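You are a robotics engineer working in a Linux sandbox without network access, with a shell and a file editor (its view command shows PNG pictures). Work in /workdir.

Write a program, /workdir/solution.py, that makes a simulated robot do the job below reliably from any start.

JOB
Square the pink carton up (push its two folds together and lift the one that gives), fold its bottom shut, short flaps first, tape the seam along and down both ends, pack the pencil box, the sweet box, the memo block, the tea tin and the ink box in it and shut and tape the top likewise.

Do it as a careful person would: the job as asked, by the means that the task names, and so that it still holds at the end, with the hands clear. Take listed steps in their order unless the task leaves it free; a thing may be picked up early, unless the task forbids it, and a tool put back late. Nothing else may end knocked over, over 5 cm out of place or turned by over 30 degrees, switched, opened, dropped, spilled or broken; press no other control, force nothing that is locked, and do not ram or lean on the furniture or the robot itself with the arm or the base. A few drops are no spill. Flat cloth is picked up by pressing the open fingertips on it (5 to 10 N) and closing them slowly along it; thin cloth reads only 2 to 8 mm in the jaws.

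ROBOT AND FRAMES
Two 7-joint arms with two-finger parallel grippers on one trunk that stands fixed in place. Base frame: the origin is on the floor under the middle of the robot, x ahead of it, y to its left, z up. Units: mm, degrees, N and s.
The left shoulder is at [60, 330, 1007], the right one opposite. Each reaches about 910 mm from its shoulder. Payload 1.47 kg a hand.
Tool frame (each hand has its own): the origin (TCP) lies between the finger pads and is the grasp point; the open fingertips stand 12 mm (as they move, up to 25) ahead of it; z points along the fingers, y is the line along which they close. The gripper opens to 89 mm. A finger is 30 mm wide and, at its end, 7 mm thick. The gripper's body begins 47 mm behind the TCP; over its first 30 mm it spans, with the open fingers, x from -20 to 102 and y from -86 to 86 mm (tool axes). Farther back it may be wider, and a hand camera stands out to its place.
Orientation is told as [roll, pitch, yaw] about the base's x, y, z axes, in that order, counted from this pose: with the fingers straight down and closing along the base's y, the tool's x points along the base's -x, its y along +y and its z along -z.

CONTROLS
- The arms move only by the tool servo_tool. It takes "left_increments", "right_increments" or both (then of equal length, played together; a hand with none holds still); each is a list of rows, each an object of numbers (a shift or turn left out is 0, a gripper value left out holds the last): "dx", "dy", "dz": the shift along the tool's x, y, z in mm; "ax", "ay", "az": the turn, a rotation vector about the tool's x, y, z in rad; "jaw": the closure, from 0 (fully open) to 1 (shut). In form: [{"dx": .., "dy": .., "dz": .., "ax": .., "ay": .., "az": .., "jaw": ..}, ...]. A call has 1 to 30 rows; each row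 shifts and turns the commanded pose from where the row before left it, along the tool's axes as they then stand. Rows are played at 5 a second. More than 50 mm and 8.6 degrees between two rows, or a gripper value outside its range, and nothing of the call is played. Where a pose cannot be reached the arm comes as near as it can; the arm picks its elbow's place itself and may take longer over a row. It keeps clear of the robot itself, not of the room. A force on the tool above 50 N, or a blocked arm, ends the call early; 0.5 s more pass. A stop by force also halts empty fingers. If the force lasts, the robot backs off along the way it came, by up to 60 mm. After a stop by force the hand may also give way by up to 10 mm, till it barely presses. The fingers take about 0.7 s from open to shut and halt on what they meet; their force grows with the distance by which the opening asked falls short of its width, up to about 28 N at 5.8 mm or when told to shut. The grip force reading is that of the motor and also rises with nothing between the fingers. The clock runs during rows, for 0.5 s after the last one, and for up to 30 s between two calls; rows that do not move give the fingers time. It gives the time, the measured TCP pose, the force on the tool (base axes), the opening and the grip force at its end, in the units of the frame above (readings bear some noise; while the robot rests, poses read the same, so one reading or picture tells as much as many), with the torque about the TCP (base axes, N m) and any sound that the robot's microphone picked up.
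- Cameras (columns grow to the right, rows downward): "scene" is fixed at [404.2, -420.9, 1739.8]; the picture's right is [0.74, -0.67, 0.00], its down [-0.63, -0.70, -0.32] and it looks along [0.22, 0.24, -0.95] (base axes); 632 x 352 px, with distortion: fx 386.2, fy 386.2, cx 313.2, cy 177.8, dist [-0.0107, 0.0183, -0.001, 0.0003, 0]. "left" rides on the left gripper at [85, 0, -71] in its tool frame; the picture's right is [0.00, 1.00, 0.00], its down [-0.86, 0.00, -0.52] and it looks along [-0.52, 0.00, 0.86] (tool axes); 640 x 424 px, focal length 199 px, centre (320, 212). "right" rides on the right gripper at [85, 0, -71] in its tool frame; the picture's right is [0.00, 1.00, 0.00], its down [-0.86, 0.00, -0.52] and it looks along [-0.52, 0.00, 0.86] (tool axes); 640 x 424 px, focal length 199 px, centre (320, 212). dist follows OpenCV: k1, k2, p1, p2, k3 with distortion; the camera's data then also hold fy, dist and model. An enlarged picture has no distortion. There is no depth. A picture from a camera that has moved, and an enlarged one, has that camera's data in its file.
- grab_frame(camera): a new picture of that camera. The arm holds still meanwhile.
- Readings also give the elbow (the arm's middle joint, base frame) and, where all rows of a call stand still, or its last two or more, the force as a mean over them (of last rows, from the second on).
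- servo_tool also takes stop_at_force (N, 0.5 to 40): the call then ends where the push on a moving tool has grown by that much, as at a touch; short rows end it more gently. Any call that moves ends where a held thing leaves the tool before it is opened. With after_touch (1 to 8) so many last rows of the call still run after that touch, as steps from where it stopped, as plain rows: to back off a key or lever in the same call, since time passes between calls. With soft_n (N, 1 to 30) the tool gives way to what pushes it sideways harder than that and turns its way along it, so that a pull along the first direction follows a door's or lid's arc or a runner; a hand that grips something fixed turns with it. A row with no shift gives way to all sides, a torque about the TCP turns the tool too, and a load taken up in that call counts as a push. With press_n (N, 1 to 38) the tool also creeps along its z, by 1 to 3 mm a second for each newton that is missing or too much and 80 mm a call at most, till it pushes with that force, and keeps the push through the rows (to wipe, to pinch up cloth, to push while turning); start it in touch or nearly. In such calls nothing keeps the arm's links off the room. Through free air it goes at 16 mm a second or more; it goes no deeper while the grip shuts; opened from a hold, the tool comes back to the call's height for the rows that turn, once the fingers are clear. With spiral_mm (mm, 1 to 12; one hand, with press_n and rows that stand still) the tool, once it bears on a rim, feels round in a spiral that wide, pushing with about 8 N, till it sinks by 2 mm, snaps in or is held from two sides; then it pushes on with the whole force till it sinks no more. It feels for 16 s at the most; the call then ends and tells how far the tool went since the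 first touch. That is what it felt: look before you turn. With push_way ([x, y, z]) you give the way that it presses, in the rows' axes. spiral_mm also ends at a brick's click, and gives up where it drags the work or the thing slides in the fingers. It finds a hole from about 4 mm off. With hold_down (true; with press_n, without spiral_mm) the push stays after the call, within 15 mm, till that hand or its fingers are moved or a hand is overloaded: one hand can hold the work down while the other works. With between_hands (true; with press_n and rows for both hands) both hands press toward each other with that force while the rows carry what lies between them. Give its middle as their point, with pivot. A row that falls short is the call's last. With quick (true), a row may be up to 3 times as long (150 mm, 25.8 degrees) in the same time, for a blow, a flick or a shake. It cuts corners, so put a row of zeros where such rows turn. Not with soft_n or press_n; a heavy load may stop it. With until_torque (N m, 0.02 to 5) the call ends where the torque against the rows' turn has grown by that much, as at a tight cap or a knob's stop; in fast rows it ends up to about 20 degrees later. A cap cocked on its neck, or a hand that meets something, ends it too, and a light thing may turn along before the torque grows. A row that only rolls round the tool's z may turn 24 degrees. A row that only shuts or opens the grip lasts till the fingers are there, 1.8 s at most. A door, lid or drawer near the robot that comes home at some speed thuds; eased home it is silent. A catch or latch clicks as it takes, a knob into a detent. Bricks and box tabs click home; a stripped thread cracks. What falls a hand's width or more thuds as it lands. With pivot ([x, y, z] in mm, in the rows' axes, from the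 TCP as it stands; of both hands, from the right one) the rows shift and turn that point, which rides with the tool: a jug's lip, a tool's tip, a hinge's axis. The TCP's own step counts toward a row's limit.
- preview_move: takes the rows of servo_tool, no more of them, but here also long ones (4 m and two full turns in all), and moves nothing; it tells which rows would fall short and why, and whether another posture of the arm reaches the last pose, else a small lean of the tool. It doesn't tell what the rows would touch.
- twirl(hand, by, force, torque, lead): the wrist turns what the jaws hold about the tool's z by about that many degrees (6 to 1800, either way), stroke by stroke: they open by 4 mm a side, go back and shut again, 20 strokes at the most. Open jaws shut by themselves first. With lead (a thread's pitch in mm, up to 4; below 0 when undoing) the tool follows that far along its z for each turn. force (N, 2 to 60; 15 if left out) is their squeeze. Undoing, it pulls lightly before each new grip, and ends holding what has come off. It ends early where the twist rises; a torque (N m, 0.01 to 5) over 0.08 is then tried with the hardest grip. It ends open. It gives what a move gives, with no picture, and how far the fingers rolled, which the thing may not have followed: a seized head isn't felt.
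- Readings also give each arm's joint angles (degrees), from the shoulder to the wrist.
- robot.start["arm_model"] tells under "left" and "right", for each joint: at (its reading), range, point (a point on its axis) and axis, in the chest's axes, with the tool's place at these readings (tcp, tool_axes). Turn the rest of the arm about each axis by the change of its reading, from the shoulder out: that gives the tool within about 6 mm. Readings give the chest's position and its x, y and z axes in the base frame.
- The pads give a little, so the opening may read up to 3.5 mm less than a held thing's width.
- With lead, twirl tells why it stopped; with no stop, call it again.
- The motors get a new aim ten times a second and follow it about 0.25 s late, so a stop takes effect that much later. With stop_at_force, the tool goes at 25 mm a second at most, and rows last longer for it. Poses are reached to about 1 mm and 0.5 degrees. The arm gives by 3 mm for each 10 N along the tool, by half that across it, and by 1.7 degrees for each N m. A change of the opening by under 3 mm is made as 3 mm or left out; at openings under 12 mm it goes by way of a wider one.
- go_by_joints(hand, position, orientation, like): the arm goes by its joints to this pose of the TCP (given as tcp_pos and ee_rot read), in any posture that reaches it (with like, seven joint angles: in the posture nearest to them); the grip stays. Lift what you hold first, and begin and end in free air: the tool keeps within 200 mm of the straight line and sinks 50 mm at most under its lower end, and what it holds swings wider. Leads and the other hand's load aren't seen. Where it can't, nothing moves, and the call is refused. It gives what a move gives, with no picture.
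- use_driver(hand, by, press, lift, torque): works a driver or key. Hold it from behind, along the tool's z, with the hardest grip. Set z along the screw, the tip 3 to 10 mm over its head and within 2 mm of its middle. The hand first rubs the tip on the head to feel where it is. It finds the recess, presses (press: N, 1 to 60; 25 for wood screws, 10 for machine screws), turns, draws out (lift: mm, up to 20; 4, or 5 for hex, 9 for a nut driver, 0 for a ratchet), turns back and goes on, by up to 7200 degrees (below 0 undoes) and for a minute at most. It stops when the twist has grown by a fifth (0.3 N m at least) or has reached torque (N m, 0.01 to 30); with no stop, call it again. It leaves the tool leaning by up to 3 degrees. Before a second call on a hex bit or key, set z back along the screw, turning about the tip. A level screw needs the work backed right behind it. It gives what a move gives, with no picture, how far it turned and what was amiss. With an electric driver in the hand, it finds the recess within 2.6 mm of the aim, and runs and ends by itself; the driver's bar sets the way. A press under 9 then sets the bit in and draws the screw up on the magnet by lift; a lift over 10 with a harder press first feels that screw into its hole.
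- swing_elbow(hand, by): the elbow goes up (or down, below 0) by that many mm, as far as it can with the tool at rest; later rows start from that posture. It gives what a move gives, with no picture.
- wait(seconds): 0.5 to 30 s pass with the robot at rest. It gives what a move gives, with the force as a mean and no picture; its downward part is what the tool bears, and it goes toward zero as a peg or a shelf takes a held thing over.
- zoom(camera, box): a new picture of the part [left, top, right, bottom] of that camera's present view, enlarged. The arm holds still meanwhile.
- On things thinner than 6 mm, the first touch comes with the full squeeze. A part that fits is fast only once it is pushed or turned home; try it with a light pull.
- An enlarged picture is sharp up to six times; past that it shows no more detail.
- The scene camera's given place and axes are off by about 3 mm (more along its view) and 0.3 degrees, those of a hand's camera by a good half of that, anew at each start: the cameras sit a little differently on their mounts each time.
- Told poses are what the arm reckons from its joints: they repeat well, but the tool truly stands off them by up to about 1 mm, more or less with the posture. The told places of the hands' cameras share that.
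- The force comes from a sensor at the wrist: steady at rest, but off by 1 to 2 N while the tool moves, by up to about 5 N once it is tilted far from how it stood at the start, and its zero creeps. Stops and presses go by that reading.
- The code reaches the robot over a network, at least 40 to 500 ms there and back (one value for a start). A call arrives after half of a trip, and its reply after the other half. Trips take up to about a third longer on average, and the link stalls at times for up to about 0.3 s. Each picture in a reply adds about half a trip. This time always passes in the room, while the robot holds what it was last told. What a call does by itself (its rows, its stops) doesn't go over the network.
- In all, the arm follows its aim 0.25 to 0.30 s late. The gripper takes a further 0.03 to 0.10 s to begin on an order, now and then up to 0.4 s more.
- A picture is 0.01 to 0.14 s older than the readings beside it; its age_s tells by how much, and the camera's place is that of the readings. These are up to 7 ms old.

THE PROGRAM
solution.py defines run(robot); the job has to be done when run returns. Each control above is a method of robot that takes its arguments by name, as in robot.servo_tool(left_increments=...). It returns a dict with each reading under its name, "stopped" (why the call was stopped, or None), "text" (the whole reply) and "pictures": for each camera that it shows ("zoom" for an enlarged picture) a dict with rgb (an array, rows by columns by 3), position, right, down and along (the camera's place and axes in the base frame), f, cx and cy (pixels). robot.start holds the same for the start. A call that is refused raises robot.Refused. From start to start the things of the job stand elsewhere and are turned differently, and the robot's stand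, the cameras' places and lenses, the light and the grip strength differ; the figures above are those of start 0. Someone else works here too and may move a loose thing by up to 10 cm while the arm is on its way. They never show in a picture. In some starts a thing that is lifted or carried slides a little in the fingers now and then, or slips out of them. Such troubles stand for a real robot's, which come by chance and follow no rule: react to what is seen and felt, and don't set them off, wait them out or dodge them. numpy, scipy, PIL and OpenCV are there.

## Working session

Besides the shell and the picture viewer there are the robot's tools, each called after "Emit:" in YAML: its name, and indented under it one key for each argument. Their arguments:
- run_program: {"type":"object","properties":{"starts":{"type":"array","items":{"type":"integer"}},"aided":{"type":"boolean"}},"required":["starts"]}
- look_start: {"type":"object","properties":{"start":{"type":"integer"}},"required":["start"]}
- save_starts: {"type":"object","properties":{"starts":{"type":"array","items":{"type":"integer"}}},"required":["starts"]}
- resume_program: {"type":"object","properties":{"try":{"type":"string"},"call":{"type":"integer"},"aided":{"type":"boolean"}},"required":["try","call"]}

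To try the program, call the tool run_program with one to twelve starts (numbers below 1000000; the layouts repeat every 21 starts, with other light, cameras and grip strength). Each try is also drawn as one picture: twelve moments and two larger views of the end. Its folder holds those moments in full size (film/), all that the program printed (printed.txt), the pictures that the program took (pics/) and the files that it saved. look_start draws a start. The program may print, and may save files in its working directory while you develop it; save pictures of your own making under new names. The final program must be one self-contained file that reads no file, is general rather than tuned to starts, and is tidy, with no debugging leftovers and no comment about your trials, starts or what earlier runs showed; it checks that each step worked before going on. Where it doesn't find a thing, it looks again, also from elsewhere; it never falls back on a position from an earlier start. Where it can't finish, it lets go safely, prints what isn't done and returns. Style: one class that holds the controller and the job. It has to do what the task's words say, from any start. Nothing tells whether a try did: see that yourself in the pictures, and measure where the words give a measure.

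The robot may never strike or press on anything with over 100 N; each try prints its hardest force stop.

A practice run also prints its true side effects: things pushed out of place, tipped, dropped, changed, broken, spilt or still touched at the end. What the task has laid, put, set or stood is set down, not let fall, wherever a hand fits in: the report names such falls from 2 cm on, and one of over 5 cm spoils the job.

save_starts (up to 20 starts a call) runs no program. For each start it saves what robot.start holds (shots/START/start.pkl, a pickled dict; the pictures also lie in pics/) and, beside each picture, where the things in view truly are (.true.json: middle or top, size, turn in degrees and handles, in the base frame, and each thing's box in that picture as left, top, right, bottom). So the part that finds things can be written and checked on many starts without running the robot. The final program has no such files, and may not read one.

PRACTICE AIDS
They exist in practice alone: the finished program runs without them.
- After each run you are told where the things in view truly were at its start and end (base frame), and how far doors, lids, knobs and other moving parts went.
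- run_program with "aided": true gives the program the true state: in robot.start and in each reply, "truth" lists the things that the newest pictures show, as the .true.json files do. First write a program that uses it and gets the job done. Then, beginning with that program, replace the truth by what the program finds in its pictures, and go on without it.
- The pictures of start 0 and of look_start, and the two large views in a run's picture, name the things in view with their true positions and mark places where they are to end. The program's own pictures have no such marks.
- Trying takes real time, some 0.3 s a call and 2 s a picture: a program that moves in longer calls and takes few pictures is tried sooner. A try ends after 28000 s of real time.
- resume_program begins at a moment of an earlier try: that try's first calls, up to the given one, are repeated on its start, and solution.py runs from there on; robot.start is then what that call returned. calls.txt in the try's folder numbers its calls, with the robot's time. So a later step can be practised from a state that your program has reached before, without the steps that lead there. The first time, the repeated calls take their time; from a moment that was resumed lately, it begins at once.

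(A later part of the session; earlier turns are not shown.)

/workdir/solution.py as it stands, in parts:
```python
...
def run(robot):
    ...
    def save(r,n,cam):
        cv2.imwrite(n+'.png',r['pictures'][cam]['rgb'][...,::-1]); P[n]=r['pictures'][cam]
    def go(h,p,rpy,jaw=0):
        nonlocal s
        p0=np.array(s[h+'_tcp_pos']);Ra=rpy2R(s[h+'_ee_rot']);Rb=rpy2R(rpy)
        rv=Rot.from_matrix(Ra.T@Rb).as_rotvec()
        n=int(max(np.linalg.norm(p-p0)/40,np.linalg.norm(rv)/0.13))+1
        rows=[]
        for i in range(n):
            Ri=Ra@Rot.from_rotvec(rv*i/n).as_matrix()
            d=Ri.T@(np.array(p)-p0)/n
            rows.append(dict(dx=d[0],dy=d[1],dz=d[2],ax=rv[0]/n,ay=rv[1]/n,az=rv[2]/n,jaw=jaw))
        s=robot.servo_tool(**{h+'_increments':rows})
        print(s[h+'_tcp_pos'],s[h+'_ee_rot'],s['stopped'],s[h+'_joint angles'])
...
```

View /workdir/g0.png

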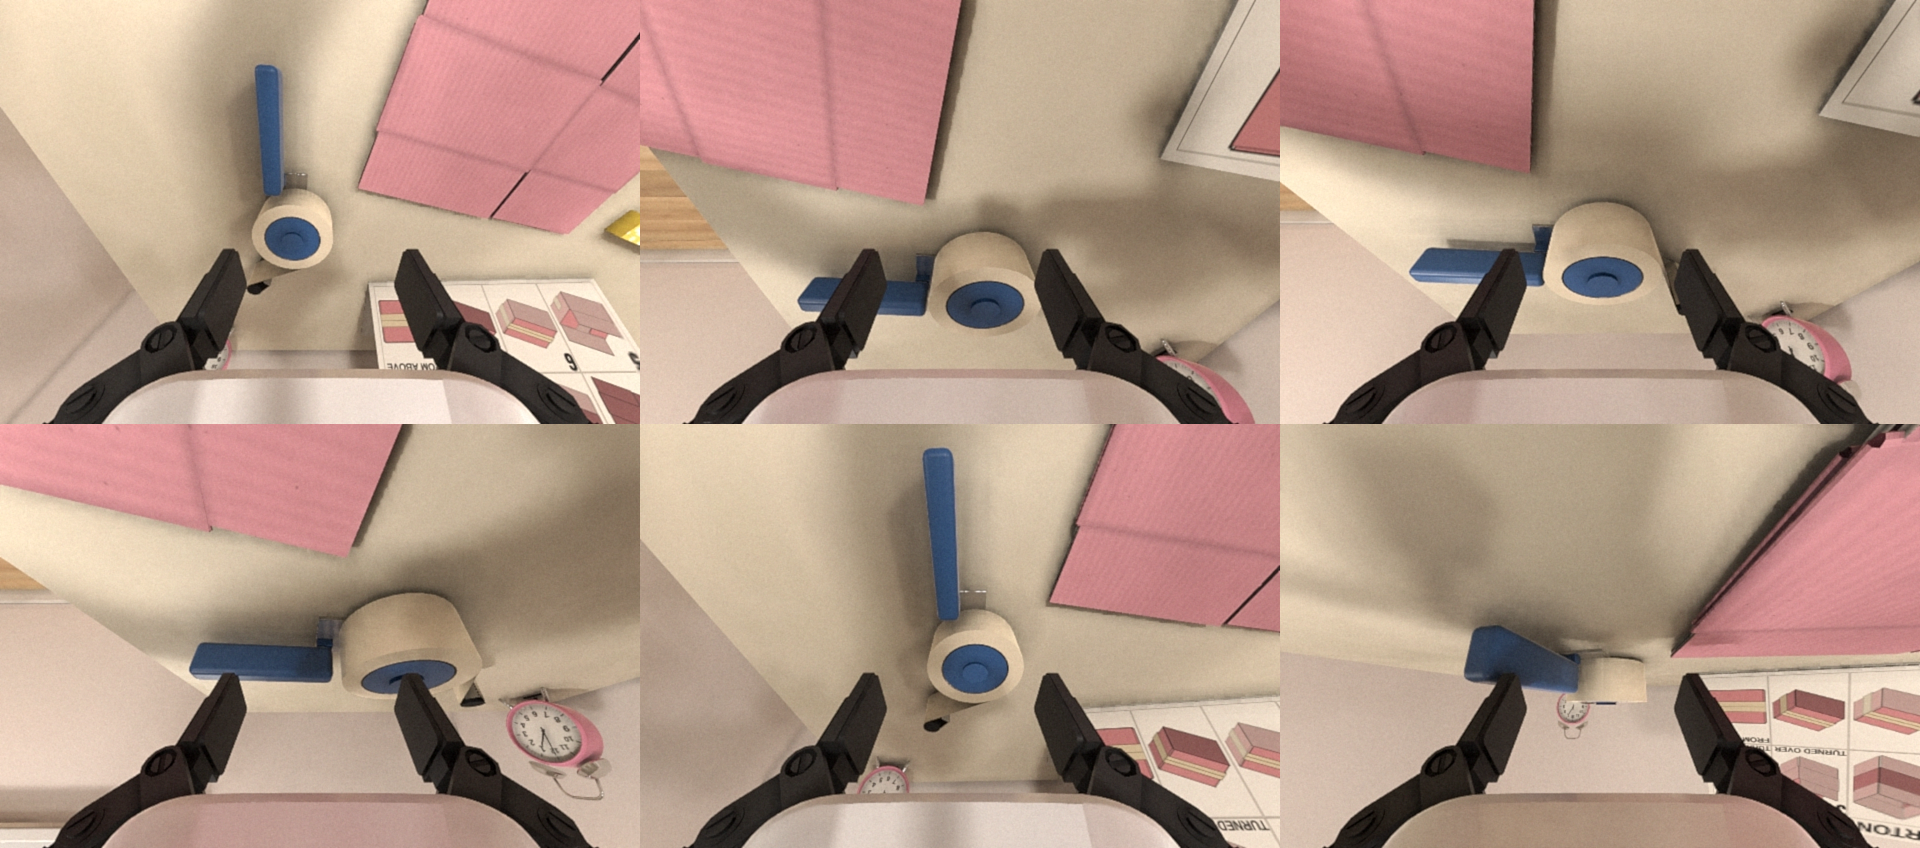

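View /workdir/g1.png

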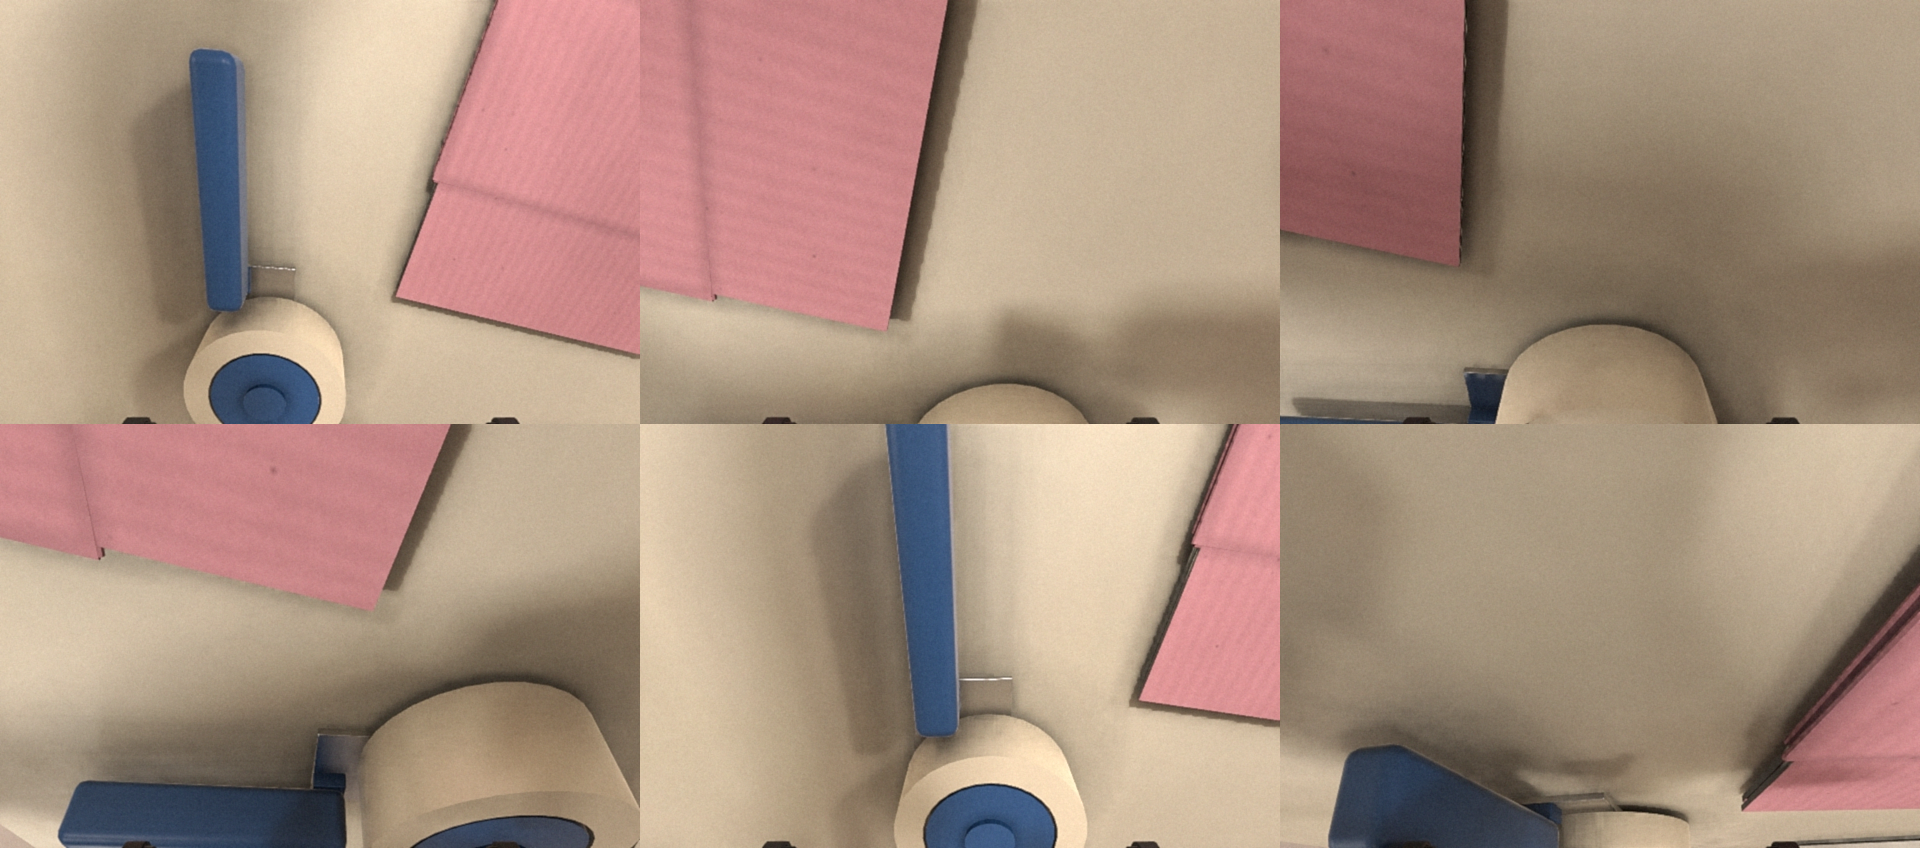

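```bash
mkdir -p /workdir/dev; cd /workdir/dev; cat > lib.py <<'EOF'
import numpy as np, cv2, pickle, json
from scipy.spatial.transform import Rotation as Rot
np.set_printoptions(precision=1,suppress=True,linewidth=160)
R0=np.diag([-1.,1,-1])
A=lambda *a: np.array(a,float)
def unit(v): v=np.asarray(v,float); return v/np.linalg.norm(v)
def rpy2R(r): return Rot.from_euler('xyz',r,degrees=True).as_matrix()@R0
def R2rpy(R): return Rot.from_matrix(R@R0).as_euler('xyz',degrees=True)
def rot(axis,deg): return Rot.from_rotvec(unit(axis)*np.radians(deg)).as_matrix()
def frame(z,x=None,y=None):
    z=unit(z)
    if x is not None:
        x=np.asarray(x,float); x=unit(x-z*(x@z)); y=np.cross(z,x)
    else:
        y=np.asarray(y,float); y=unit(y-z*(y@z)); x=np.cross(y,z)
    return np.column_stack([x,y,z])
X,Y,Z=np.eye(3)
class Arm:
    def __init__(s,m,chest=(0,0,1007)):
        s.at=np.array(m['at']);s.rng=np.array(m['range']);s.pt=np.array(m['point'])+chest
        s.ax=np.array([unit(a) for a in m['axis']]);s.tcp=np.array(m['tcp'])+chest;s.R=np.array(m['tool_axes']).T
        s.K=[np.array([[0,-a[2],a[1]],[a[2],0,-a[0]],[-a[1],a[0],0]]) for a in s.ax]
        s.K2=[k@k for k in s.K]
    def fk(s,q,full=False):
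        R=np.eye(3);t=np.zeros(3);P=[];W=[]
        d=np.radians(np.asarray(q)-s.at)
        for i in range(7):
            P.append(R@s.pt[i]+t);W.append(R@s.ax[i])
            Ri=np.eye(3)+np.sin(d[i])*s.K[i]+(1-np.cos(d[i]))*s.K2[i]
            t=t+R@(s.pt[i]-Ri@s.pt[i]);R=R@Ri
        p=R@s.tcp+t
        if full: return p,R@s.R,np.array(P),np.array(W)
        return p,R@s.R
    def ik(s,p,R,q0,it=60,margin=2):
        q=np.array(q0,float)
        for k in range(it):
            pc,Rc,P,W=s.fk(q,True)
            e=np.r_[p-pc,200*Rot.from_matrix(R@Rc.T).as_rotvec()]
            if np.linalg.norm(e)<0.5: break
            J=np.vstack([np.cross(W,pc-P).T,200*W.T])
            n=np.linalg.norm(e); e=e*min(1,100/n)
            for _ in range(2):
                dq=np.degrees(J.T@np.linalg.solve(J@J.T+100*np.eye(6),e))
                bad=((q+dq<s.rng[:,0]+margin)&(dq<0))|((q+dq>s.rng[:,1]-margin)&(dq>0))
                if not bad.any(): break
                J[:,bad]=0
            q=np.clip(q+dq,s.rng[:,0]+margin,s.rng[:,1]-margin)
        pc,Rc=s.fk(q)
        return q,np.linalg.norm(np.r_[p-pc,200*Rot.from_matrix(R@Rc.T).as_rotvec()])
class Dev:
    def __init__(s,robot):
        s.r=robot;s.s=robot.start;s.P={};s.truth={};s.n=0;s.verbose=True
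        s.jaw={h:None for h in('left','right')}
        s.upd(robot.start)
    def upd(s,r):
        if 'left_tcp_pos' in r: s.s=r
        t=r.get('truth')
        if t:
            for x in (t['things'] if isinstance(t,dict) else t): s.truth[x['name']]=x
        return r
    def pose(s,h): return np.array(s.s[h+'_tcp_pos']),rpy2R(s.s[h+'_ee_rot'])
    def say(s,hs,tag=''):
        r=s.s
        for h in hs:
            print(f"#{s.n} {tag} t={r['t']} {h[0]} p={r[h+'_tcp_pos']} rpy={r[h+'_ee_rot']} F={r[h+'_wrist_force']} T={r[h+'_torque']} w={r[h+'_grip_width']} q={np.round(r[h+'_joint angles']).astype(int).tolist()}", r['stopped'] or '')
        extra=[l for l in r['text'].split('\n') if not l.startswith(('t:','left_','right_','chest','right joints','left joints'))]
        if extra: print('   >>',' | '.join(extra)[:400])
    def move(s,left=None,right=None,step=30,astep=7,tag='',**kw):
        """each hand: list of (p,R,jaw) waypoints, None keeps"""
        W={h:w for h,w in(('left',left),('right',right)) if w is not None}
        for h in W:
            if isinstance(W[h],tuple): W[h]=[W[h]]
        N=max(len(w) for w in W.values())
        cur={h:s.pose(h) for h in W}; traj={h:[] for h in W}
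        for i in range(N):
            seg={};n=1
            for h,w in W.items():
                wp=w[i] if i<len(w) else (None,)
                wp=tuple(wp)+(None,)*(3-len(wp))
                p=cur[h][0] if wp[0] is None else np.asarray(wp[0],float)
                R=cur[h][1] if wp[1] is None else wp[1]
                rv=Rot.from_matrix(cur[h][1].T@R).as_rotvec()
                n=max(n,int(np.ceil(max(np.linalg.norm(p-cur[h][0])/step,np.degrees(np.linalg.norm(rv))/astep))))
                seg[h]=(p,R,rv,wp[2])
            for h,(p,R,rv,j) in seg.items():
                for k in range(1,n+1):
                    traj[h].append((cur[h][0]+(p-cur[h][0])*k/n,cur[h][1]@Rot.from_rotvec(rv*k/n).as_matrix(),j))
                cur[h]=(p,R)
        n=len(next(iter(traj.values())))
        for a in range(0,n,30):
            args={}
            for h in W:
                p,R=s.pose(h);rows=[]
                for (pn,Rn,j) in traj[h][a:a+30]:
                    d=R.T@(pn-p);rv=Rot.from_matrix(R.T@Rn).as_rotvec()
                    if np.linalg.norm(d)>49: d*=49/np.linalg.norm(d)
                    if np.linalg.norm(rv)>.148: rv*=.148/np.linalg.norm(rv)
                    row=dict(dx=d[0],dy=d[1],dz=d[2],ax=rv[0],ay=rv[1],az=rv[2])
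                    if j is not None: row['jaw']=j
                    rows.append({k:float(v) for k,v in row.items()});p=p+R@d;R=R@Rot.from_rotvec(rv).as_matrix()
                args[h+'_increments']=rows
            s.upd(s.r.servo_tool(**args,**kw));s.n+=1
            if s.s['stopped']: break
        if s.verbose: s.say(W,tag)
        for h in W:
            e=np.linalg.norm(s.pose(h)[0]-cur[h][0]);ea=np.degrees(np.linalg.norm(Rot.from_matrix(s.pose(h)[1].T@cur[h][1]).as_rotvec()))
            if e>4 or ea>2.5: print(f'   !! {h} off by {e:.1f} mm {ea:.1f} deg')
        return s.s
    def grip(s,h,j):
        s.upd(s.r.servo_tool(**{h+'_increments':[{'jaw':j}]}));s.n+=1;s.say([h],'grip')
    def joints(s,h,p,R,like=None):
        kw={} if like is None else dict(like=[float(x) for x in like])
        s.upd(s.r.go_by_joints(hand=h,position=[float(x) for x in p],orientation=[float(x) for x in R2rpy(R)],**kw));s.n+=1;s.say([h],'joints')
    def wait(s,t): s.upd(s.r.wait(seconds=t));s.n+=1
    def shot(s,cam,name,box=None):
        r=s.upd(s.r.grab_frame(camera=cam) if box is None else s.r.zoom(camera=cam,box=[int(b) for b in box]));s.n+=1
        pic=r['pictures'][cam if box is None else 'zoom']
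        cv2.imwrite(name+'.png',pic['rgb'][...,::-1]);s.P[name]=pic;pickle.dump(pic,open(name+'.pkl','wb'))
        return pic
    def zoomat(s,name,p,half=200,cam='scene'):
        c=s.scene if cam=='scene' else s.handcam(cam)
        u,v=proj(c,p);d=(np.asarray(p)-c['position'])@c['along'];w=half*c['f']/d
        H,Wd=(352,632) if cam=='scene' else (424,640)
        hh=min(w,H/2);ww=min(hh*Wd/H,Wd/2)
        u=np.clip(u,ww,Wd-ww);v=np.clip(v,hh,H-hh)
        return s.shot(cam,name,[u-ww,v-hh,u+ww,v+hh])
    def handcam(s,h):
        p,R=s.pose(h)
        return dict(position=p+R@A(85,0,-71),right=R@Y,down=R@unit([-.857,0,-.516]),along=R@unit([-.516,0,.857]),f=199.3,cx=320,cy=212)
    @property
    def scene(s):
        if not hasattr(s,'_sc'):
            s._sc=s.r.start.get('pictures',{}).get('scene') or s.shot('scene','_sc')
        return s._sc
    def flaps(s,tag=''):
        print(tag,{k.replace('pink carton ',''):v['now'] for k,v in sorted(s.truth.items()) if 'now' in v},{k:v for k,v in s.truth.get('pink carton',{}).items() if k in('centre','yaw','tilt')})
def proj(c,p):
    d=np.asarray(p,float)-c['position'];z=d@c['along']
    return np.stack([c['cx']+c['f']*(d@c['right'])/z,c['cy']+c['f']*(d@c['down'])/z],-1)
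def back(c,uv,z):
    d=c['along']+(uv[0]-c['cx'])/c['f']*c['right']+(uv[1]-c['cy'])/c['f']*c['down']
    return c['position']+d*(z-c['position'][2])/d[2]
EOF
cat > mk.sh <<'EOF'
#!/bin/bash
cd /workdir/dev; cat lib.py "$@" > ../solution.py; python3 -m py_compile ../solution.py
EOF
chmod +x mk.sh
cat > mont.py <<'EOF'
import sys,cv2,numpy as np,glob,os
# mont.py rundir cols name...
d=sorted(glob.glob('/workdir/runs/*'))[-1] if sys.argv[1]=='last' else glob.glob('/workdir/runs/'+sys.argv[1]+'*')[0]
cols=int(sys.argv[2]);names=sys.argv[3:]
fs=[]
for n in names:
    fs+=sorted(glob.glob(f'{d}/{n}.png'))
ims=[]
for f in fs:
    im=cv2.imread(f);h,w=im.shape[:2];k=min(640/w,424/h);im=cv2.resize(im,(int(w*k),int(h*k)),interpolation=cv2.INTER_AREA)
    cv2.putText(im,os.path.basename(f)[:-4],(5,18),0,.6,(0,0,0),3);cv2.putText(im,os.path.basename(f)[:-4],(5,18),0,.6,(0,255,255),1);ims.append(im)
H=max(i.shape[0] for i in ims)
ims=[cv2.copyMakeBorder(i,0,H-i.shape[0],0,640-i.shape[1],0) for i in ims]
while len(ims)%cols: ims.append(np.zeros_like(ims[0]))
g=np.vstack([np.hstack(ims[i:i+cols]) for i in range(0,len(ims),cols)])
k=min(1,float(os.environ.get('W',1500))/g.shape[1]);g=cv2.resize(g,None,fx=k,fy=k,interpolation=cv2.INTER_AREA)
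cv2.imwrite('/workdir/m.png',g);print(d,len(fs))
EOF
cat > e1.py <<'EOF'
def run(robot):
    d=Dev(robot)
    hp=A(632,-627,769);u=rot(Z,-5)@X
    R=frame(-Z,x=u)
    d.move(right=[(A(520,-450,950),frame(-Z,x=Y)),(hp+100*Z,R,0.3)],step=45,astep=8)
    d.shot('right','a0')
    d.move(right=(A(735,-600,850),frame(unit([.3,0,-1]),x=u)))
    d.shot('right','a1')
    d.move(right=[(hp+100*Z,R),(hp+5*Z,R)])
    d.shot('right','a2')
    d.grip('right',1)
    d.move(right=[(hp+100*Z,R)])
    d.wait(1);d.say(['right'])
    d.shot('right','a3')
    # show to left
    p=A(520,-220,950);Rr=frame(-Z,x=Y)
    d.move(right=[(hp+180*Z,R),(p,Rr)])
    head=p+240*Y
    for i,(c,x) in enumerate([(head+A(0,10,150),Y),(head+A(0,120,90),Z),(head+A(-120,30,60),Z),(head+A(90,110,30),Z)]):
        al=unit(head-c); 
        Rc=frame(al,x=x); Rl=Rc@rot(Y,31)
        pl=c-Rl@A(85,0,-71)
        pl=pl-al*30
        try: d.joints('left',pl,Rl)
        except Exception as e: print(e); continue
        d.shot('left',f'b{i}'); d.zoomat(f'b{i}z',head,70,'left')
    d.zoomat('s',head)
EOF
./mk.sh e1.py
```

```text
(no output)
```

Emit:
run_program:
  starts: [0]
  aided: true

```text
start 0: the program ran to its end; ended at 43 s after 22 calls; force stops 0; side effects: parcel gun is still touched; picture: runs/004_start0/film.png
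truly, at the start (base frame, mm): pink carton middle [647.0, -247.0, 742.0], turned -104.0 degrees; pencil box middle [791.0, -51.0, 751.0], turned -111.0 degrees; pink carton inside top [604.0, -235.0, 818.0], turned -104.0 degrees; sweet box middle [639.0, 101.0, 753.0], turned 53.0 degrees; memo block middle [803.0, 141.0, 755.0], turned -12.0 degrees; tea tin middle [575.0, -3.0, 759.0], turned 157.0 degrees; ink box middle [678.0, -31.0, 760.0], turned 94.0 degrees; pink carton front bottom flap middle [561.0, -224.0, 742.0], turned to 0.0 degrees (shut 90.0, open 0.0); pink carton left bottom flap middle [573.0, -196.0, 748.0], turned to 0.0 degrees (shut 90.0, open 0.0); pink carton back bottom flap middle [524.0, -370.0, 751.0], turned to 0.0 degrees (shut 90.0, open 0.0); pink carton right bottom flap middle [520.0, -400.0, 744.0], turned to -0.0 degrees (shut 90.0, open 0.0); pink carton left wall middle [655.0, -217.0, 748.0], turned to 2.0 degrees (shut 90.0, open 0.0); pink carton back wall middle [610.0, -392.0, 751.0], turned to 178.0 degrees (shut 90.0, open 0.0); pink carton left top flap middle [737.0, -239.0, 748.0], turned to 0.0 degrees (shut 90.0, open 0.0); pink carton front top flap middle [733.0, -269.0, 742.0], turned to 0.0 degrees (shut 90.0, open 0.0); pink carton back top flap middle [696.0, -414.0, 751.0], turned to 0.0 degrees (shut 90.0, open 0.0)
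truly, at the end (base frame, mm): pink carton middle [647.0, -247.0, 742.0], turned -104.0 degrees; pencil box middle [791.0, -51.0, 751.0], turned -111.0 degrees; pink carton inside top [604.0, -235.0, 818.0], turned -104.0 degrees; sweet box middle [639.0, 101.0, 753.0], turned 53.0 degrees; memo block middle [803.0, 141.0, 755.0], turned -12.0 degrees; tea tin middle [575.0, -3.0, 759.0], turned 157.0 degrees; ink box middle [678.0, -31.0, 760.0], turned 94.0 degrees; blue tape gun middle [503.0, -136.0, 891.0], turned 91.0 degrees; pink carton left bottom flap middle [573.0, -196.0, 748.0], turned to 0.0 degrees (shut 90.0, open 0.0); pink carton front bottom flap middle [561.0, -224.0, 742.0], turned to 0.0 degrees (shut 90.0, open 0.0); pink carton left wall middle [655.0, -217.0, 748.0], turned to 2.0 degrees (shut 90.0, open 0.0); pink carton back bottom flap middle [524.0, -370.0, 751.0], turned to 0.0 degrees (shut 90.0, open 0.0); pink carton right bottom flap middle [520.0, -400.0, 744.0], turned to -0.0 degrees (shut 90.0, open 0.0); pink carton back wall middle [610.0, -392.0, 751.0], turned to 178.0 degrees (shut 90.0, open 0.0); pink carton left top flap middle [737.0, -239.0, 748.0], turned to 0.0 degrees (shut 90.0, open 0.0); pink carton front top flap middle [733.0, -269.0, 742.0], turned to 0.0 degrees (shut 90.0, open 0.0)
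truly, parts that move: pink carton front bottom flap turns from 90 (shut) to 0 (open) degrees: 0 at the start, 0 to 0 on the way, 0 at the end; pink carton left bottom flap turns from 90 (shut) to 0 (open) degrees: 0 at the start, 0 to 0 on the way, 0 at the end; pink carton back bottom flap turns from 90 (shut) to 0 (open) degrees: 0 at the start, 0 to 0 on the way, 0 at the end; pink carton right bottom flap turns from 90 (shut) to 0 (open) degrees: -0 at the start, -0 to -0 on the way, -0 at the end; pink carton left wall turns from 90 (shut) to 0 (open) degrees: 2 at the start, 2 to 2 on the way, 2 at the end; pink carton back wall turns from 90 (shut) to 0 (open) degrees: 178 at the start, 178 to 178 on the way, 178 at the end; pink carton left top flap turns from 90 (shut) to 0 (open) degrees: 0 at the start, 0 to 0 on the way, 0 at the end; pink carton front top flap turns from 90 (shut) to 0 (open) degrees: 0 at the start, 0 to 0 on the way, 0 at the end
#1  t=5.7 r p=[631.3, -627.4, 869.2] rpy=[-0.1, 0.1, 174.9] F=[0.0, -0.4, -0.3] T=[0.06, 0.01, 0.0] w=62.1 q=[127, -46, -142, 76, -28, 68, -8] 
#3  t=8.0 r p=[735.6, -598.9, 849.7] rpy=[-1.5, 16.2, 174.9] F=[0.0, 0.1, -0.4] T=[-0.01, -0.02, -0.01] w=62.1 q=[133, -55, -142, 70, -31, 50, -4] 
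#5  t=10.9 r p=[632.1, -627.5, 774.0] rpy=[0.0, 0.3, 174.8] F=[0.0, -0.5, -0.3] T=[0.09, -0.02, 0.0] w=62.1 q=[128, -53, -146, 80, -32, 57, -5] 
#7 grip t=12.8 r p=[632.0, -627.0, 773.6] rpy=[0.0, 0.3, 174.9] F=[0.0, -0.3, -0.3] T=[-0.02, -0.02, 0.05] w=21.9 q=[128, -53, -146, 80, -32, 57, -5] 
#8  t=14.5 r p=[631.9, -626.8, 869.2] rpy=[0.2, 0.3, 174.8] F=[0.3, -0.5, -2.6] T=[-0.07, -0.07, 0.0] w=21.9 q=[128, -45, -142, 76, -28, 67, -7] 
#9  t=16.3 r p=[631.5, -626.7, 869.1] rpy=[0.2, 0.4, 174.8] F=[-0.4, 0.0, -1.2] T=[-0.13, -0.02, 0.01] w=21.9 q=[127, -45, -142, 77, -28, 67, -7] 
#11  t=22.0 r p=[521.6, -220.8, 952.2] rpy=[-0.3, 0.3, -90.0] F=[-0.1, 0.1, -4.4] T=[-0.43, -0.11, 0.0] w=21.9 q=[115, -12, -98, 117, -13, 62, -67] 
#12 joints t=28.4 l p=[519.7, -11.0, 1027.5] rpy=[0.1, 27.3, -90.2] F=[0.0, 0.5, -0.3] T=[-0.05, 0.02, 0.0] w=88.7 q=[62, 44, -35, 50, 1, 106, 122] 
#15 joints t=35.4 l p=[520.2, 101.7, 966.0] rpy=[-1.1, 84.1, 88.7] F=[1.1, -0.1, 1.0] T=[0.15, 0.01, -0.14] w=88.7 q=[-18, 19, 18, 124, 82, 82, -141] 
#18 joints t=41.5 l p=[449.9, 37.6, 944.2] rpy=[178.7, 84.9, -15.5] F=[-0.4, 0.6, 0.2] T=[-0.01, 0.09, -0.06] w=88.7 q=[-40, -43, 100, 152, -128, 51, -167] 
it found no way there; nothing moved
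```

```bash
cd /workdir/dev; W=1920 python3 mont.py last 3 'a?' 'b?' 'b?z' s
```

```text
/workdir/runs/004_start0 11
```

View /workdir/m.png

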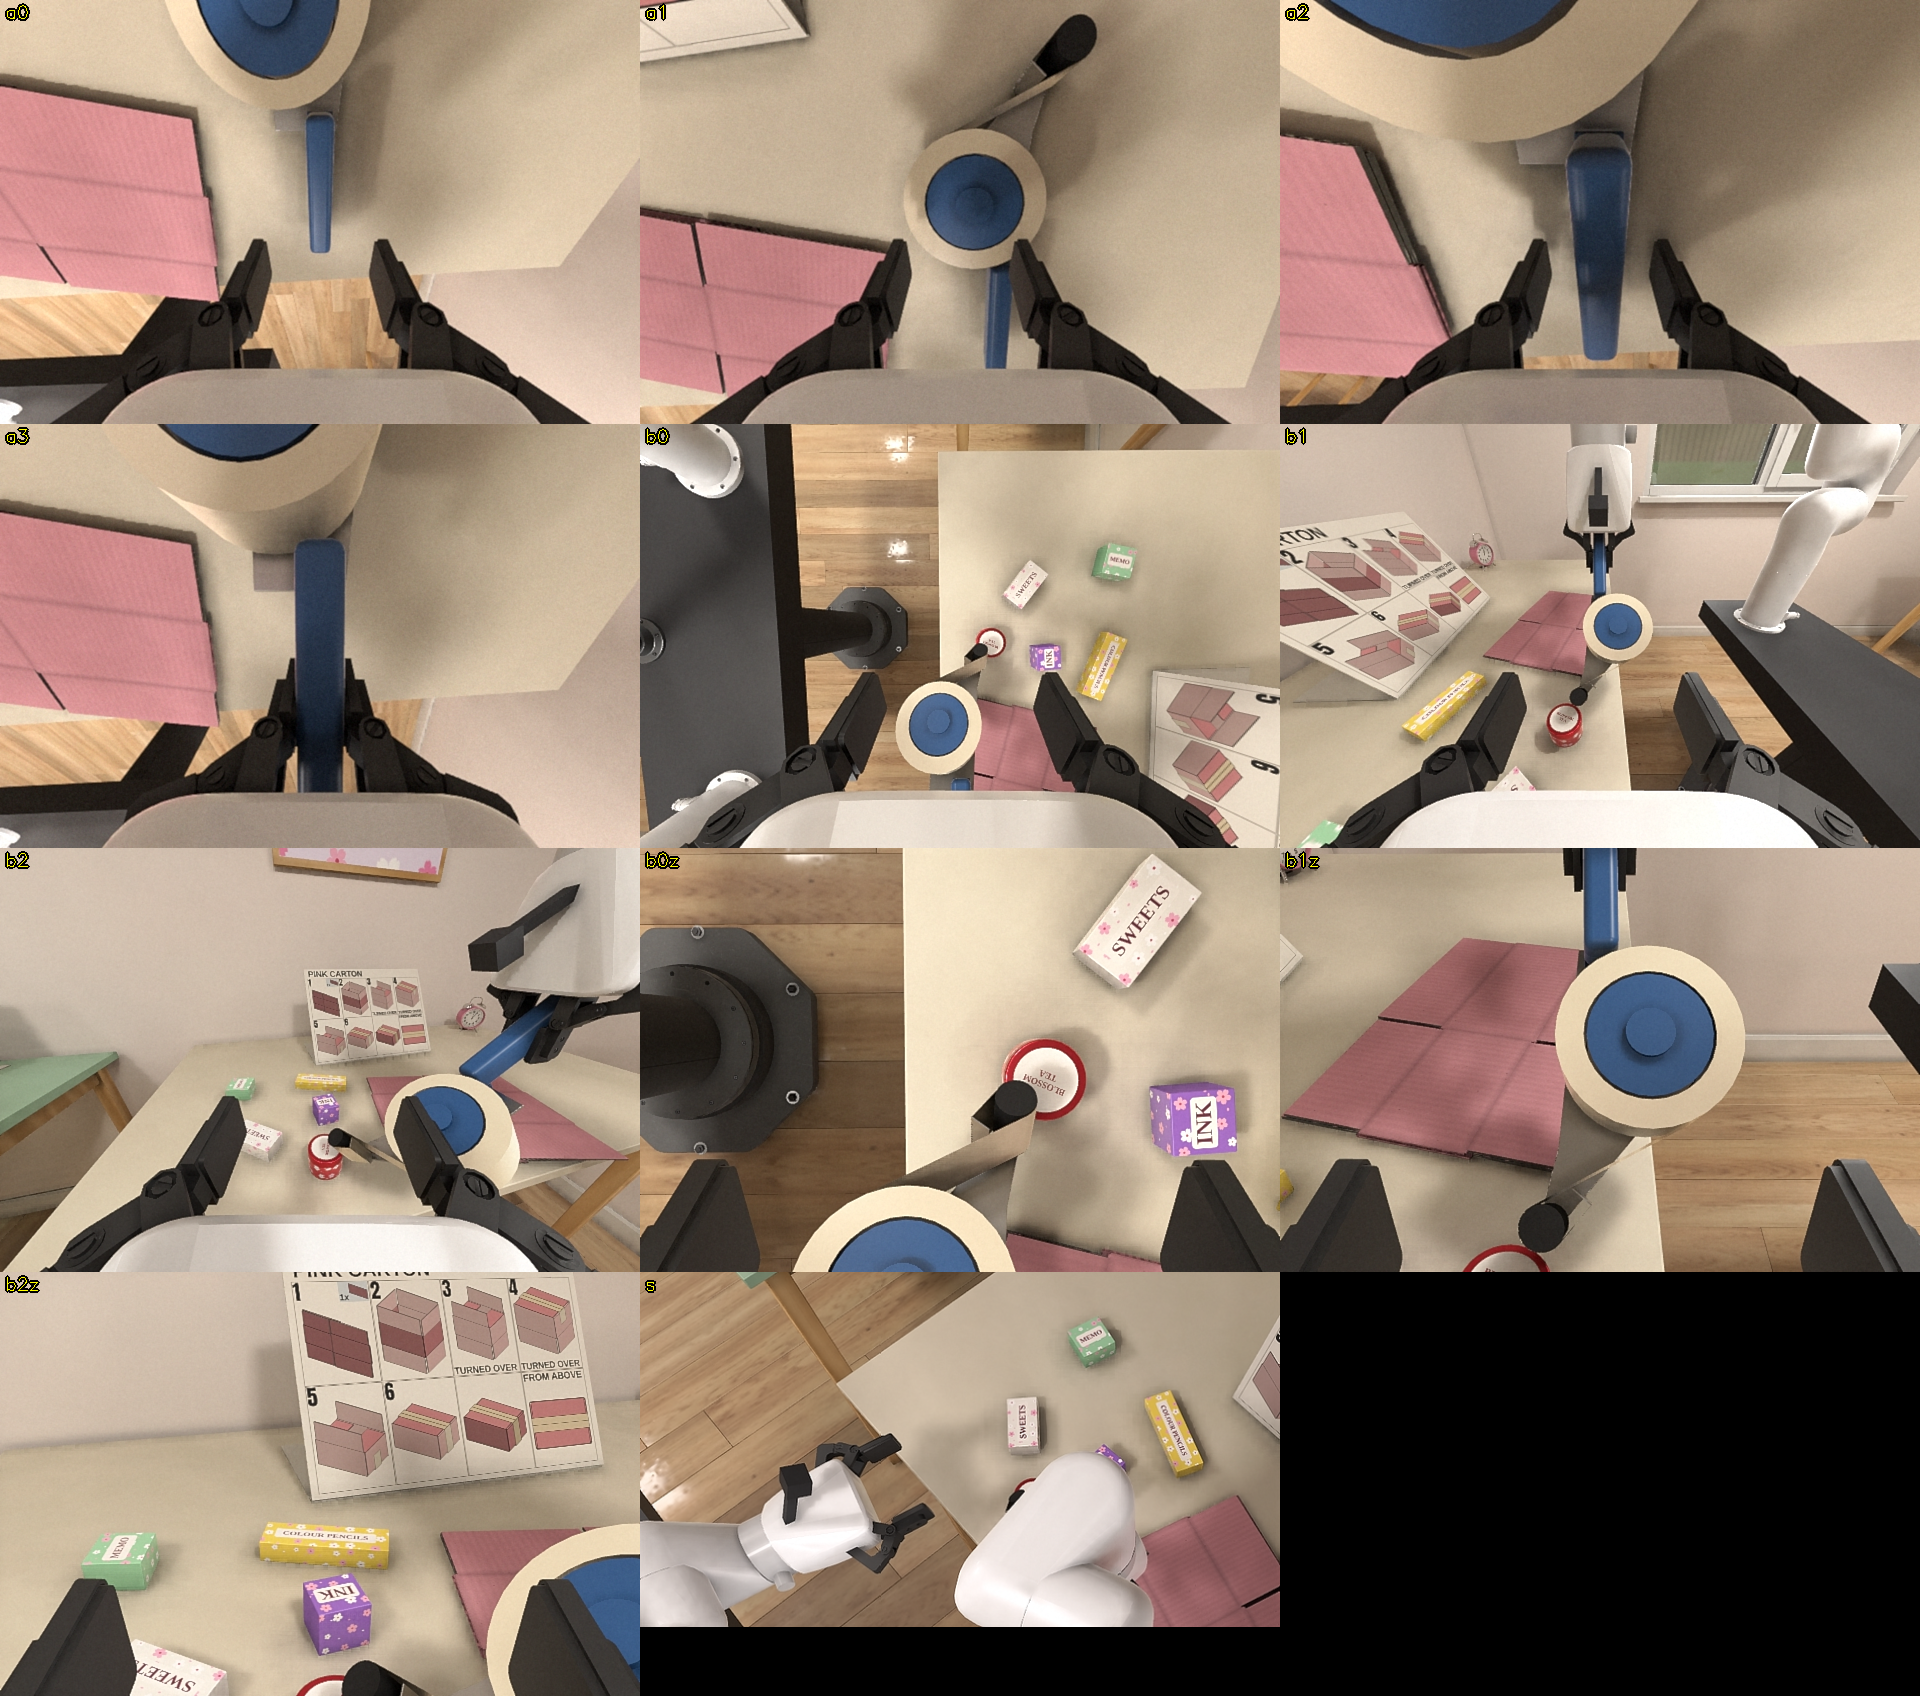

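```bash
cd /workdir/dev; cat > e2.py <<'EOF'
def run(robot):
    d=Dev(robot)
    g=d.truth['blue tape gun'];print(g)
    hp=A(*g['handles'][0]);u=rot(Z,g['yaw'])@X;v=np.cross(Z,u)
    head=hp+235*u-25*v
    R=frame(-Z,x=u)
    d.move(right=[(A(520,-350,1000),frame(-Z,x=Y)),(hp+140*Z,R,0.)],step=45,astep=8)
    for i,(c,x) in enumerate([(hp+110*u+260*Z,u),(head+150*Z,u),(head+A(0,0,130)+70*v,u),(head+A(0,0,130)-70*v,u),(head+A(0,0,130)-80*u,u)]):
        al=unit((head if i else c-Z)-c)
        Rc=frame(al,x=x); Rl=Rc@rot(Y,31)
        Rl=Rc@rot(Y,-10) if i else Rc@rot(Y,0)
        pl=c-Rl@A(85,0,-71)
        d.move(right=(pl,Rl))
        d.shot('right',f'b{i}'); d.zoomat(f'b{i}z',head,30,'right')
    d.move(right=(A(450,-350,1000),R))
    d.zoomat('s',hp+100*u,110)
    d.zoomat('s2',head,50)
EOF
./mk.sh e2.py
```

```text
(no output)
```

Emit:
run_program:
  starts: [12]
  aided: true

```text
start 12: the program ran to its end; ended at 19 s after 19 calls; force stops 0; side effects: none; picture: runs/005_start12/film.png
truly, at the start (base frame, mm): pink carton middle [631.0, -117.0, 742.0], turned -85.0 degrees; pencil box middle [862.0, -8.0, 751.0], turned 156.0 degrees; pink carton inside top [587.0, -120.0, 818.0], turned -85.0 degrees; sweet box middle [764.0, 194.0, 753.0], turned 32.0 degrees; memo block middle [673.0, 91.0, 755.0], turned -102.0 degrees; tea tin middle [565.0, 73.0, 759.0], turned 63.0 degrees; ink box middle [530.0, 203.0, 760.0], turned -95.0 degrees; pink carton back bottom flap middle [556.0, -274.0, 751.0], turned to 0.0 degrees (shut 90.0, open 0.0); pink carton front bottom flap middle [543.0, -124.0, 742.0], turned to 0.0 degrees (shut 90.0, open 0.0); pink carton back wall middle [644.0, -266.0, 751.0], turned to 178.0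 degrees (shut 90.0, open 0.0); pink carton left bottom flap middle [544.0, -94.0, 748.0], turned to 0.0 degrees (shut 90.0, open 0.0); pink carton left wall middle [629.0, -87.0, 748.0], turned to 2.0 degrees (shut 90.0, open 0.0); pink carton back top flap middle [733.0, -258.0, 751.0], turned to 0.0 degrees (shut 90.0, open 0.0); pink carton front top flap middle [720.0, -109.0, 742.0], turned to 0.0 degrees (shut 90.0, open 0.0); pink carton left top flap middle [713.0, -79.0, 748.0], turned to 0.0 degrees (shut 90.0, open 0.0); blue tape gun middle [677.0, -471.0, 769.0], turned 23.0 degrees
truly, at the end (base frame, mm): pink carton middle [631.0, -117.0, 742.0], turned -85.0 degrees; pencil box middle [862.0, -8.0, 751.0], turned 156.0 degrees; pink carton inside top [587.0, -120.0, 818.0], turned -85.0 degrees; sweet box middle [764.0, 194.0, 753.0], turned 32.0 degrees; memo block middle [673.0, 91.0, 755.0], turned -102.0 degrees; tea tin middle [565.0, 73.0, 759.0], turned 63.0 degrees; ink box middle [530.0, 203.0, 760.0], turned -95.0 degrees; pink carton back bottom flap middle [556.0, -274.0, 751.0], turned to 0.0 degrees (shut 90.0, open 0.0); pink carton back wall middle [644.0, -266.0, 751.0], turned to 178.0 degrees (shut 90.0, open 0.0); blue tape gun middle [660.0, -473.0, 769.0], turned 21.0 degrees; pink carton front bottom flap middle [543.0, -124.0, 742.0], turned to 0.0 degrees (shut 90.0, open 0.0); pink carton left bottom flap middle [544.0, -94.0, 748.0], turned to 0.0 degrees (shut 90.0, open 0.0); pink carton back top flap middle [733.0, -258.0, 751.0], turned to 0.0 degrees (shut 90.0, open 0.0); pink carton left wall middle [629.0, -87.0, 748.0], turned to 2.0 degrees (shut 90.0, open 0.0); pink carton front top flap middle [720.0, -109.0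, 742.0], turned to 0.0 degrees (shut 90.0, open 0.0)
truly, parts that move: pink carton back bottom flap turns from 90 (shut) to 0 (open) degrees: 0 at the start, 0 to 0 on the way, 0 at the end; pink carton front bottom flap turns from 90 (shut) to 0 (open) degrees: 0 at the start, 0 to 0 on the way, 0 at the end; pink carton back wall turns from 90 (shut) to 0 (open) degrees: 178 at the start, 178 to 178 on the way, 178 at the end; pink carton left bottom flap turns from 90 (shut) to 0 (open) degrees: 0 at the start, 0 to 0 on the way, 0 at the end; pink carton left wall turns from 90 (shut) to 0 (open) degrees: 2 at the start, 2 to 2 on the way, 2 at the end; pink carton back top flap turns from 90 (shut) to 0 (open) degrees: 0 at the start, 0 to 0 on the way, 0 at the end; pink carton front top flap turns from 90 (shut) to 0 (open) degrees: 0 at the start, 0 to 0 on the way, 0 at the end; pink carton left top flap turns from 90 (shut) to 0 (open) degrees: 0 at the start, 0 to 0 on the way, 0 at the end
{'name': 'blue tape gun', 'centre': [677.0, -471.0, 769.0], 'size': [307.0, 125.0, 58.0], 'yaw': 23.0, 'tilt': 0, 'foot_top_z': [740.0, 798.0], 'handles': [[597.0, -523.0, 769.0]]}
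#1  t=4.8 r p=[597.2, -522.6, 909.1] rpy=[-0.1, -0.2, -157.0] F=[-0.1, 0.4, 0.1] T=[-0.04, -0.03, -0.01] w=88.8 q=[28, 38, -62, 96, 36, 69, -65] 
#2  t=5.9 r p=[619.8, -512.9, 958.2] rpy=[0.0, 0.0, -157.0] F=[0.1, -0.1, -0.1] T=[0.03, 0.01, 0.0] w=88.8 q=[26, 38, -61, 86, 34, 76, -61] 
#5  t=8.3 r p=[722.1, -494.3, 873.8] rpy=[0.1, -8.7, -157.1] F=[0.0, 0.2, 0.0] T=[-0.01, -0.01, 0.01] w=88.8 q=[-5, 74, -48, 20, 40, 99, -43] 
   >> right hand out of reach, approached as far as the arm can: row 6 (row 6: the arm is stretched; short by 16.0 mm and 1.0 degrees)
   !! right off by 16.3 mm 1.3 deg
#8  t=10.5 r p=[717.4, -451.0, 850.5] rpy=[28.9, -8.9, -161.8] F=[0.3, 0.3, 0.0] T=[-0.02, 0.04, -0.01] w=88.8 q=[36, 65, -64, 76, 28, 60, -37] 
#11  t=12.7 r p=[731.7, -487.3, 850.7] rpy=[3.0, -9.7, -157.2] F=[0.2, 0.4, 0.1] T=[-0.01, 0.03, 0.01] w=88.8 q=[-3, 75, -43, 20, 33, 95, -41] 
   >> right hand out of reach, approached as far as the arm can: row 5 (row 5: the arm is stretched; short by 11.0 mm and 6.0 degrees)
   !! right off by 49.1 mm 31.3 deg
#14  t=14.8 r p=[704.2, -503.7, 810.3] rpy=[-0.4, 22.3, -157.7] F=[2.9, 3.0, 9.6] T=[0.41, 0.18, -0.17] w=89.2 q=[11, 46, -38, 91, 60, 46, -78] 
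   !! right off by 9.6 mm 1.0 deg
#17  t=18.2 r p=[447.5, -351.8, 991.2] rpy=[0.7, -0.7, -156.4] F=[-0.1, -0.3, -0.2] T=[0.02, -0.01, 0.0] w=88.8 q=[53, -26, -49, 129, -21, 71, -8] 
   !! right off by 9.3 mm 1.2 deg
```

```bash
cd /workdir/dev; W=1920 python3 mont.py last 3 b0 b1 'b[0-3]z' 
```

```text
/workdir/runs/005_start12 6
```

View /workdir/m.png

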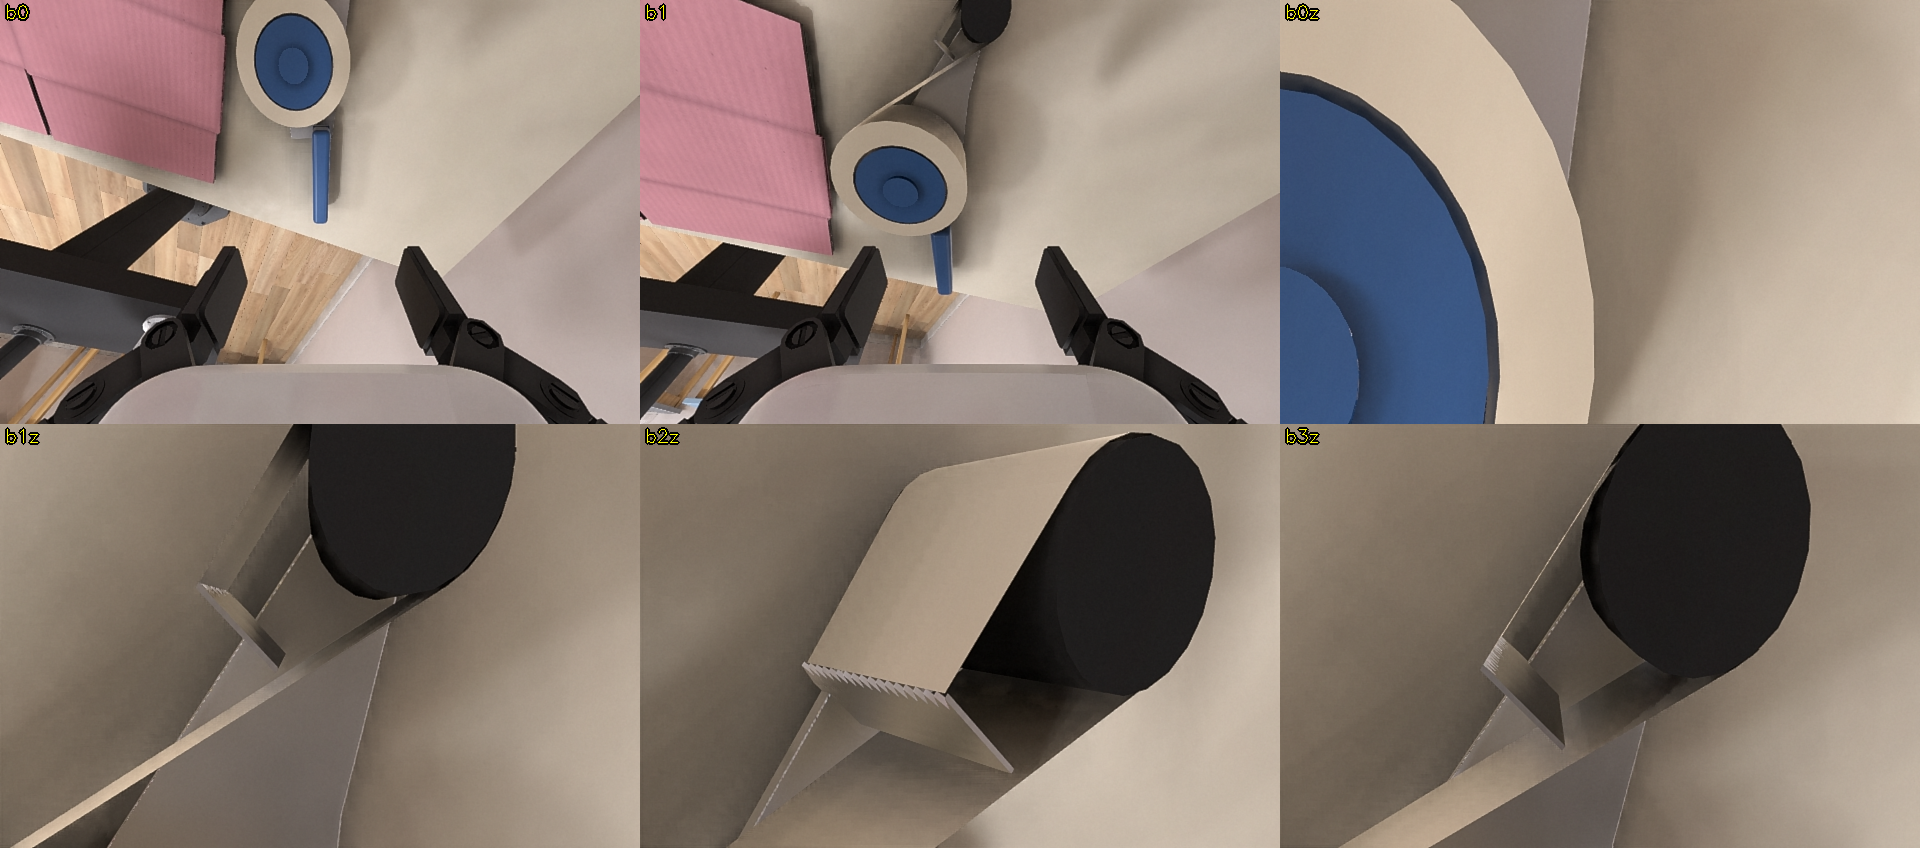

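```bash
cd /workdir/dev; cat > rect.py <<'EOF'
from lib import *
def rect(c,o,u,v,xr,yr,k):
    xs=np.arange(xr[0],xr[1],1/k);ys=np.arange(yr[1],yr[0],-1/k)
    P=o+xs[None,:,None]*u+ys[:,None,None]*v
    uv=proj(c,P).astype(np.float32)-0.5
    im=cv2.remap(c['rgb'][...,::-1].copy(),uv[...,0],uv[...,1],cv2.INTER_LINEAR)
    st=10 if k>3 else 50
    for x in range(-(-xr[0]//st)*st,xr[1],st):
        X_=int((x-xr[0])*k);im[::3,X_]=(0,255,0);cv2.putText(im,str(x),(X_,12),0,.4,(0,255,255))
    for y in range(-(-yr[0]//st)*st,yr[1],st):
        Y_=min(int((yr[1]-y)*k),im.shape[0]-1);im[Y_,::3]=(0,255,0);cv2.putText(im,str(y),(0,Y_),0,.4,(0,255,255))
    return im
EOF
python3 -c "
from rect import *
L=lambda n:pickle.load(open('/workdir/runs/005_start12/'+n+'.pkl','rb'))
hp=A(597,-523,793);u=rot(Z,23)@X;v=np.cross(Z,u)
ims=[rect(L(n),hp,u,v,(180,260),(-60,10),6) for n in ['b1z','b2z','b3z']]
big=rect(L('b1'),hp,u,v,(-90,270),(-60,90),4)
cv2.imwrite('/workdir/m.png',np.vstack([np.hstack(ims),big]))
"
```

```text
(no output)
```

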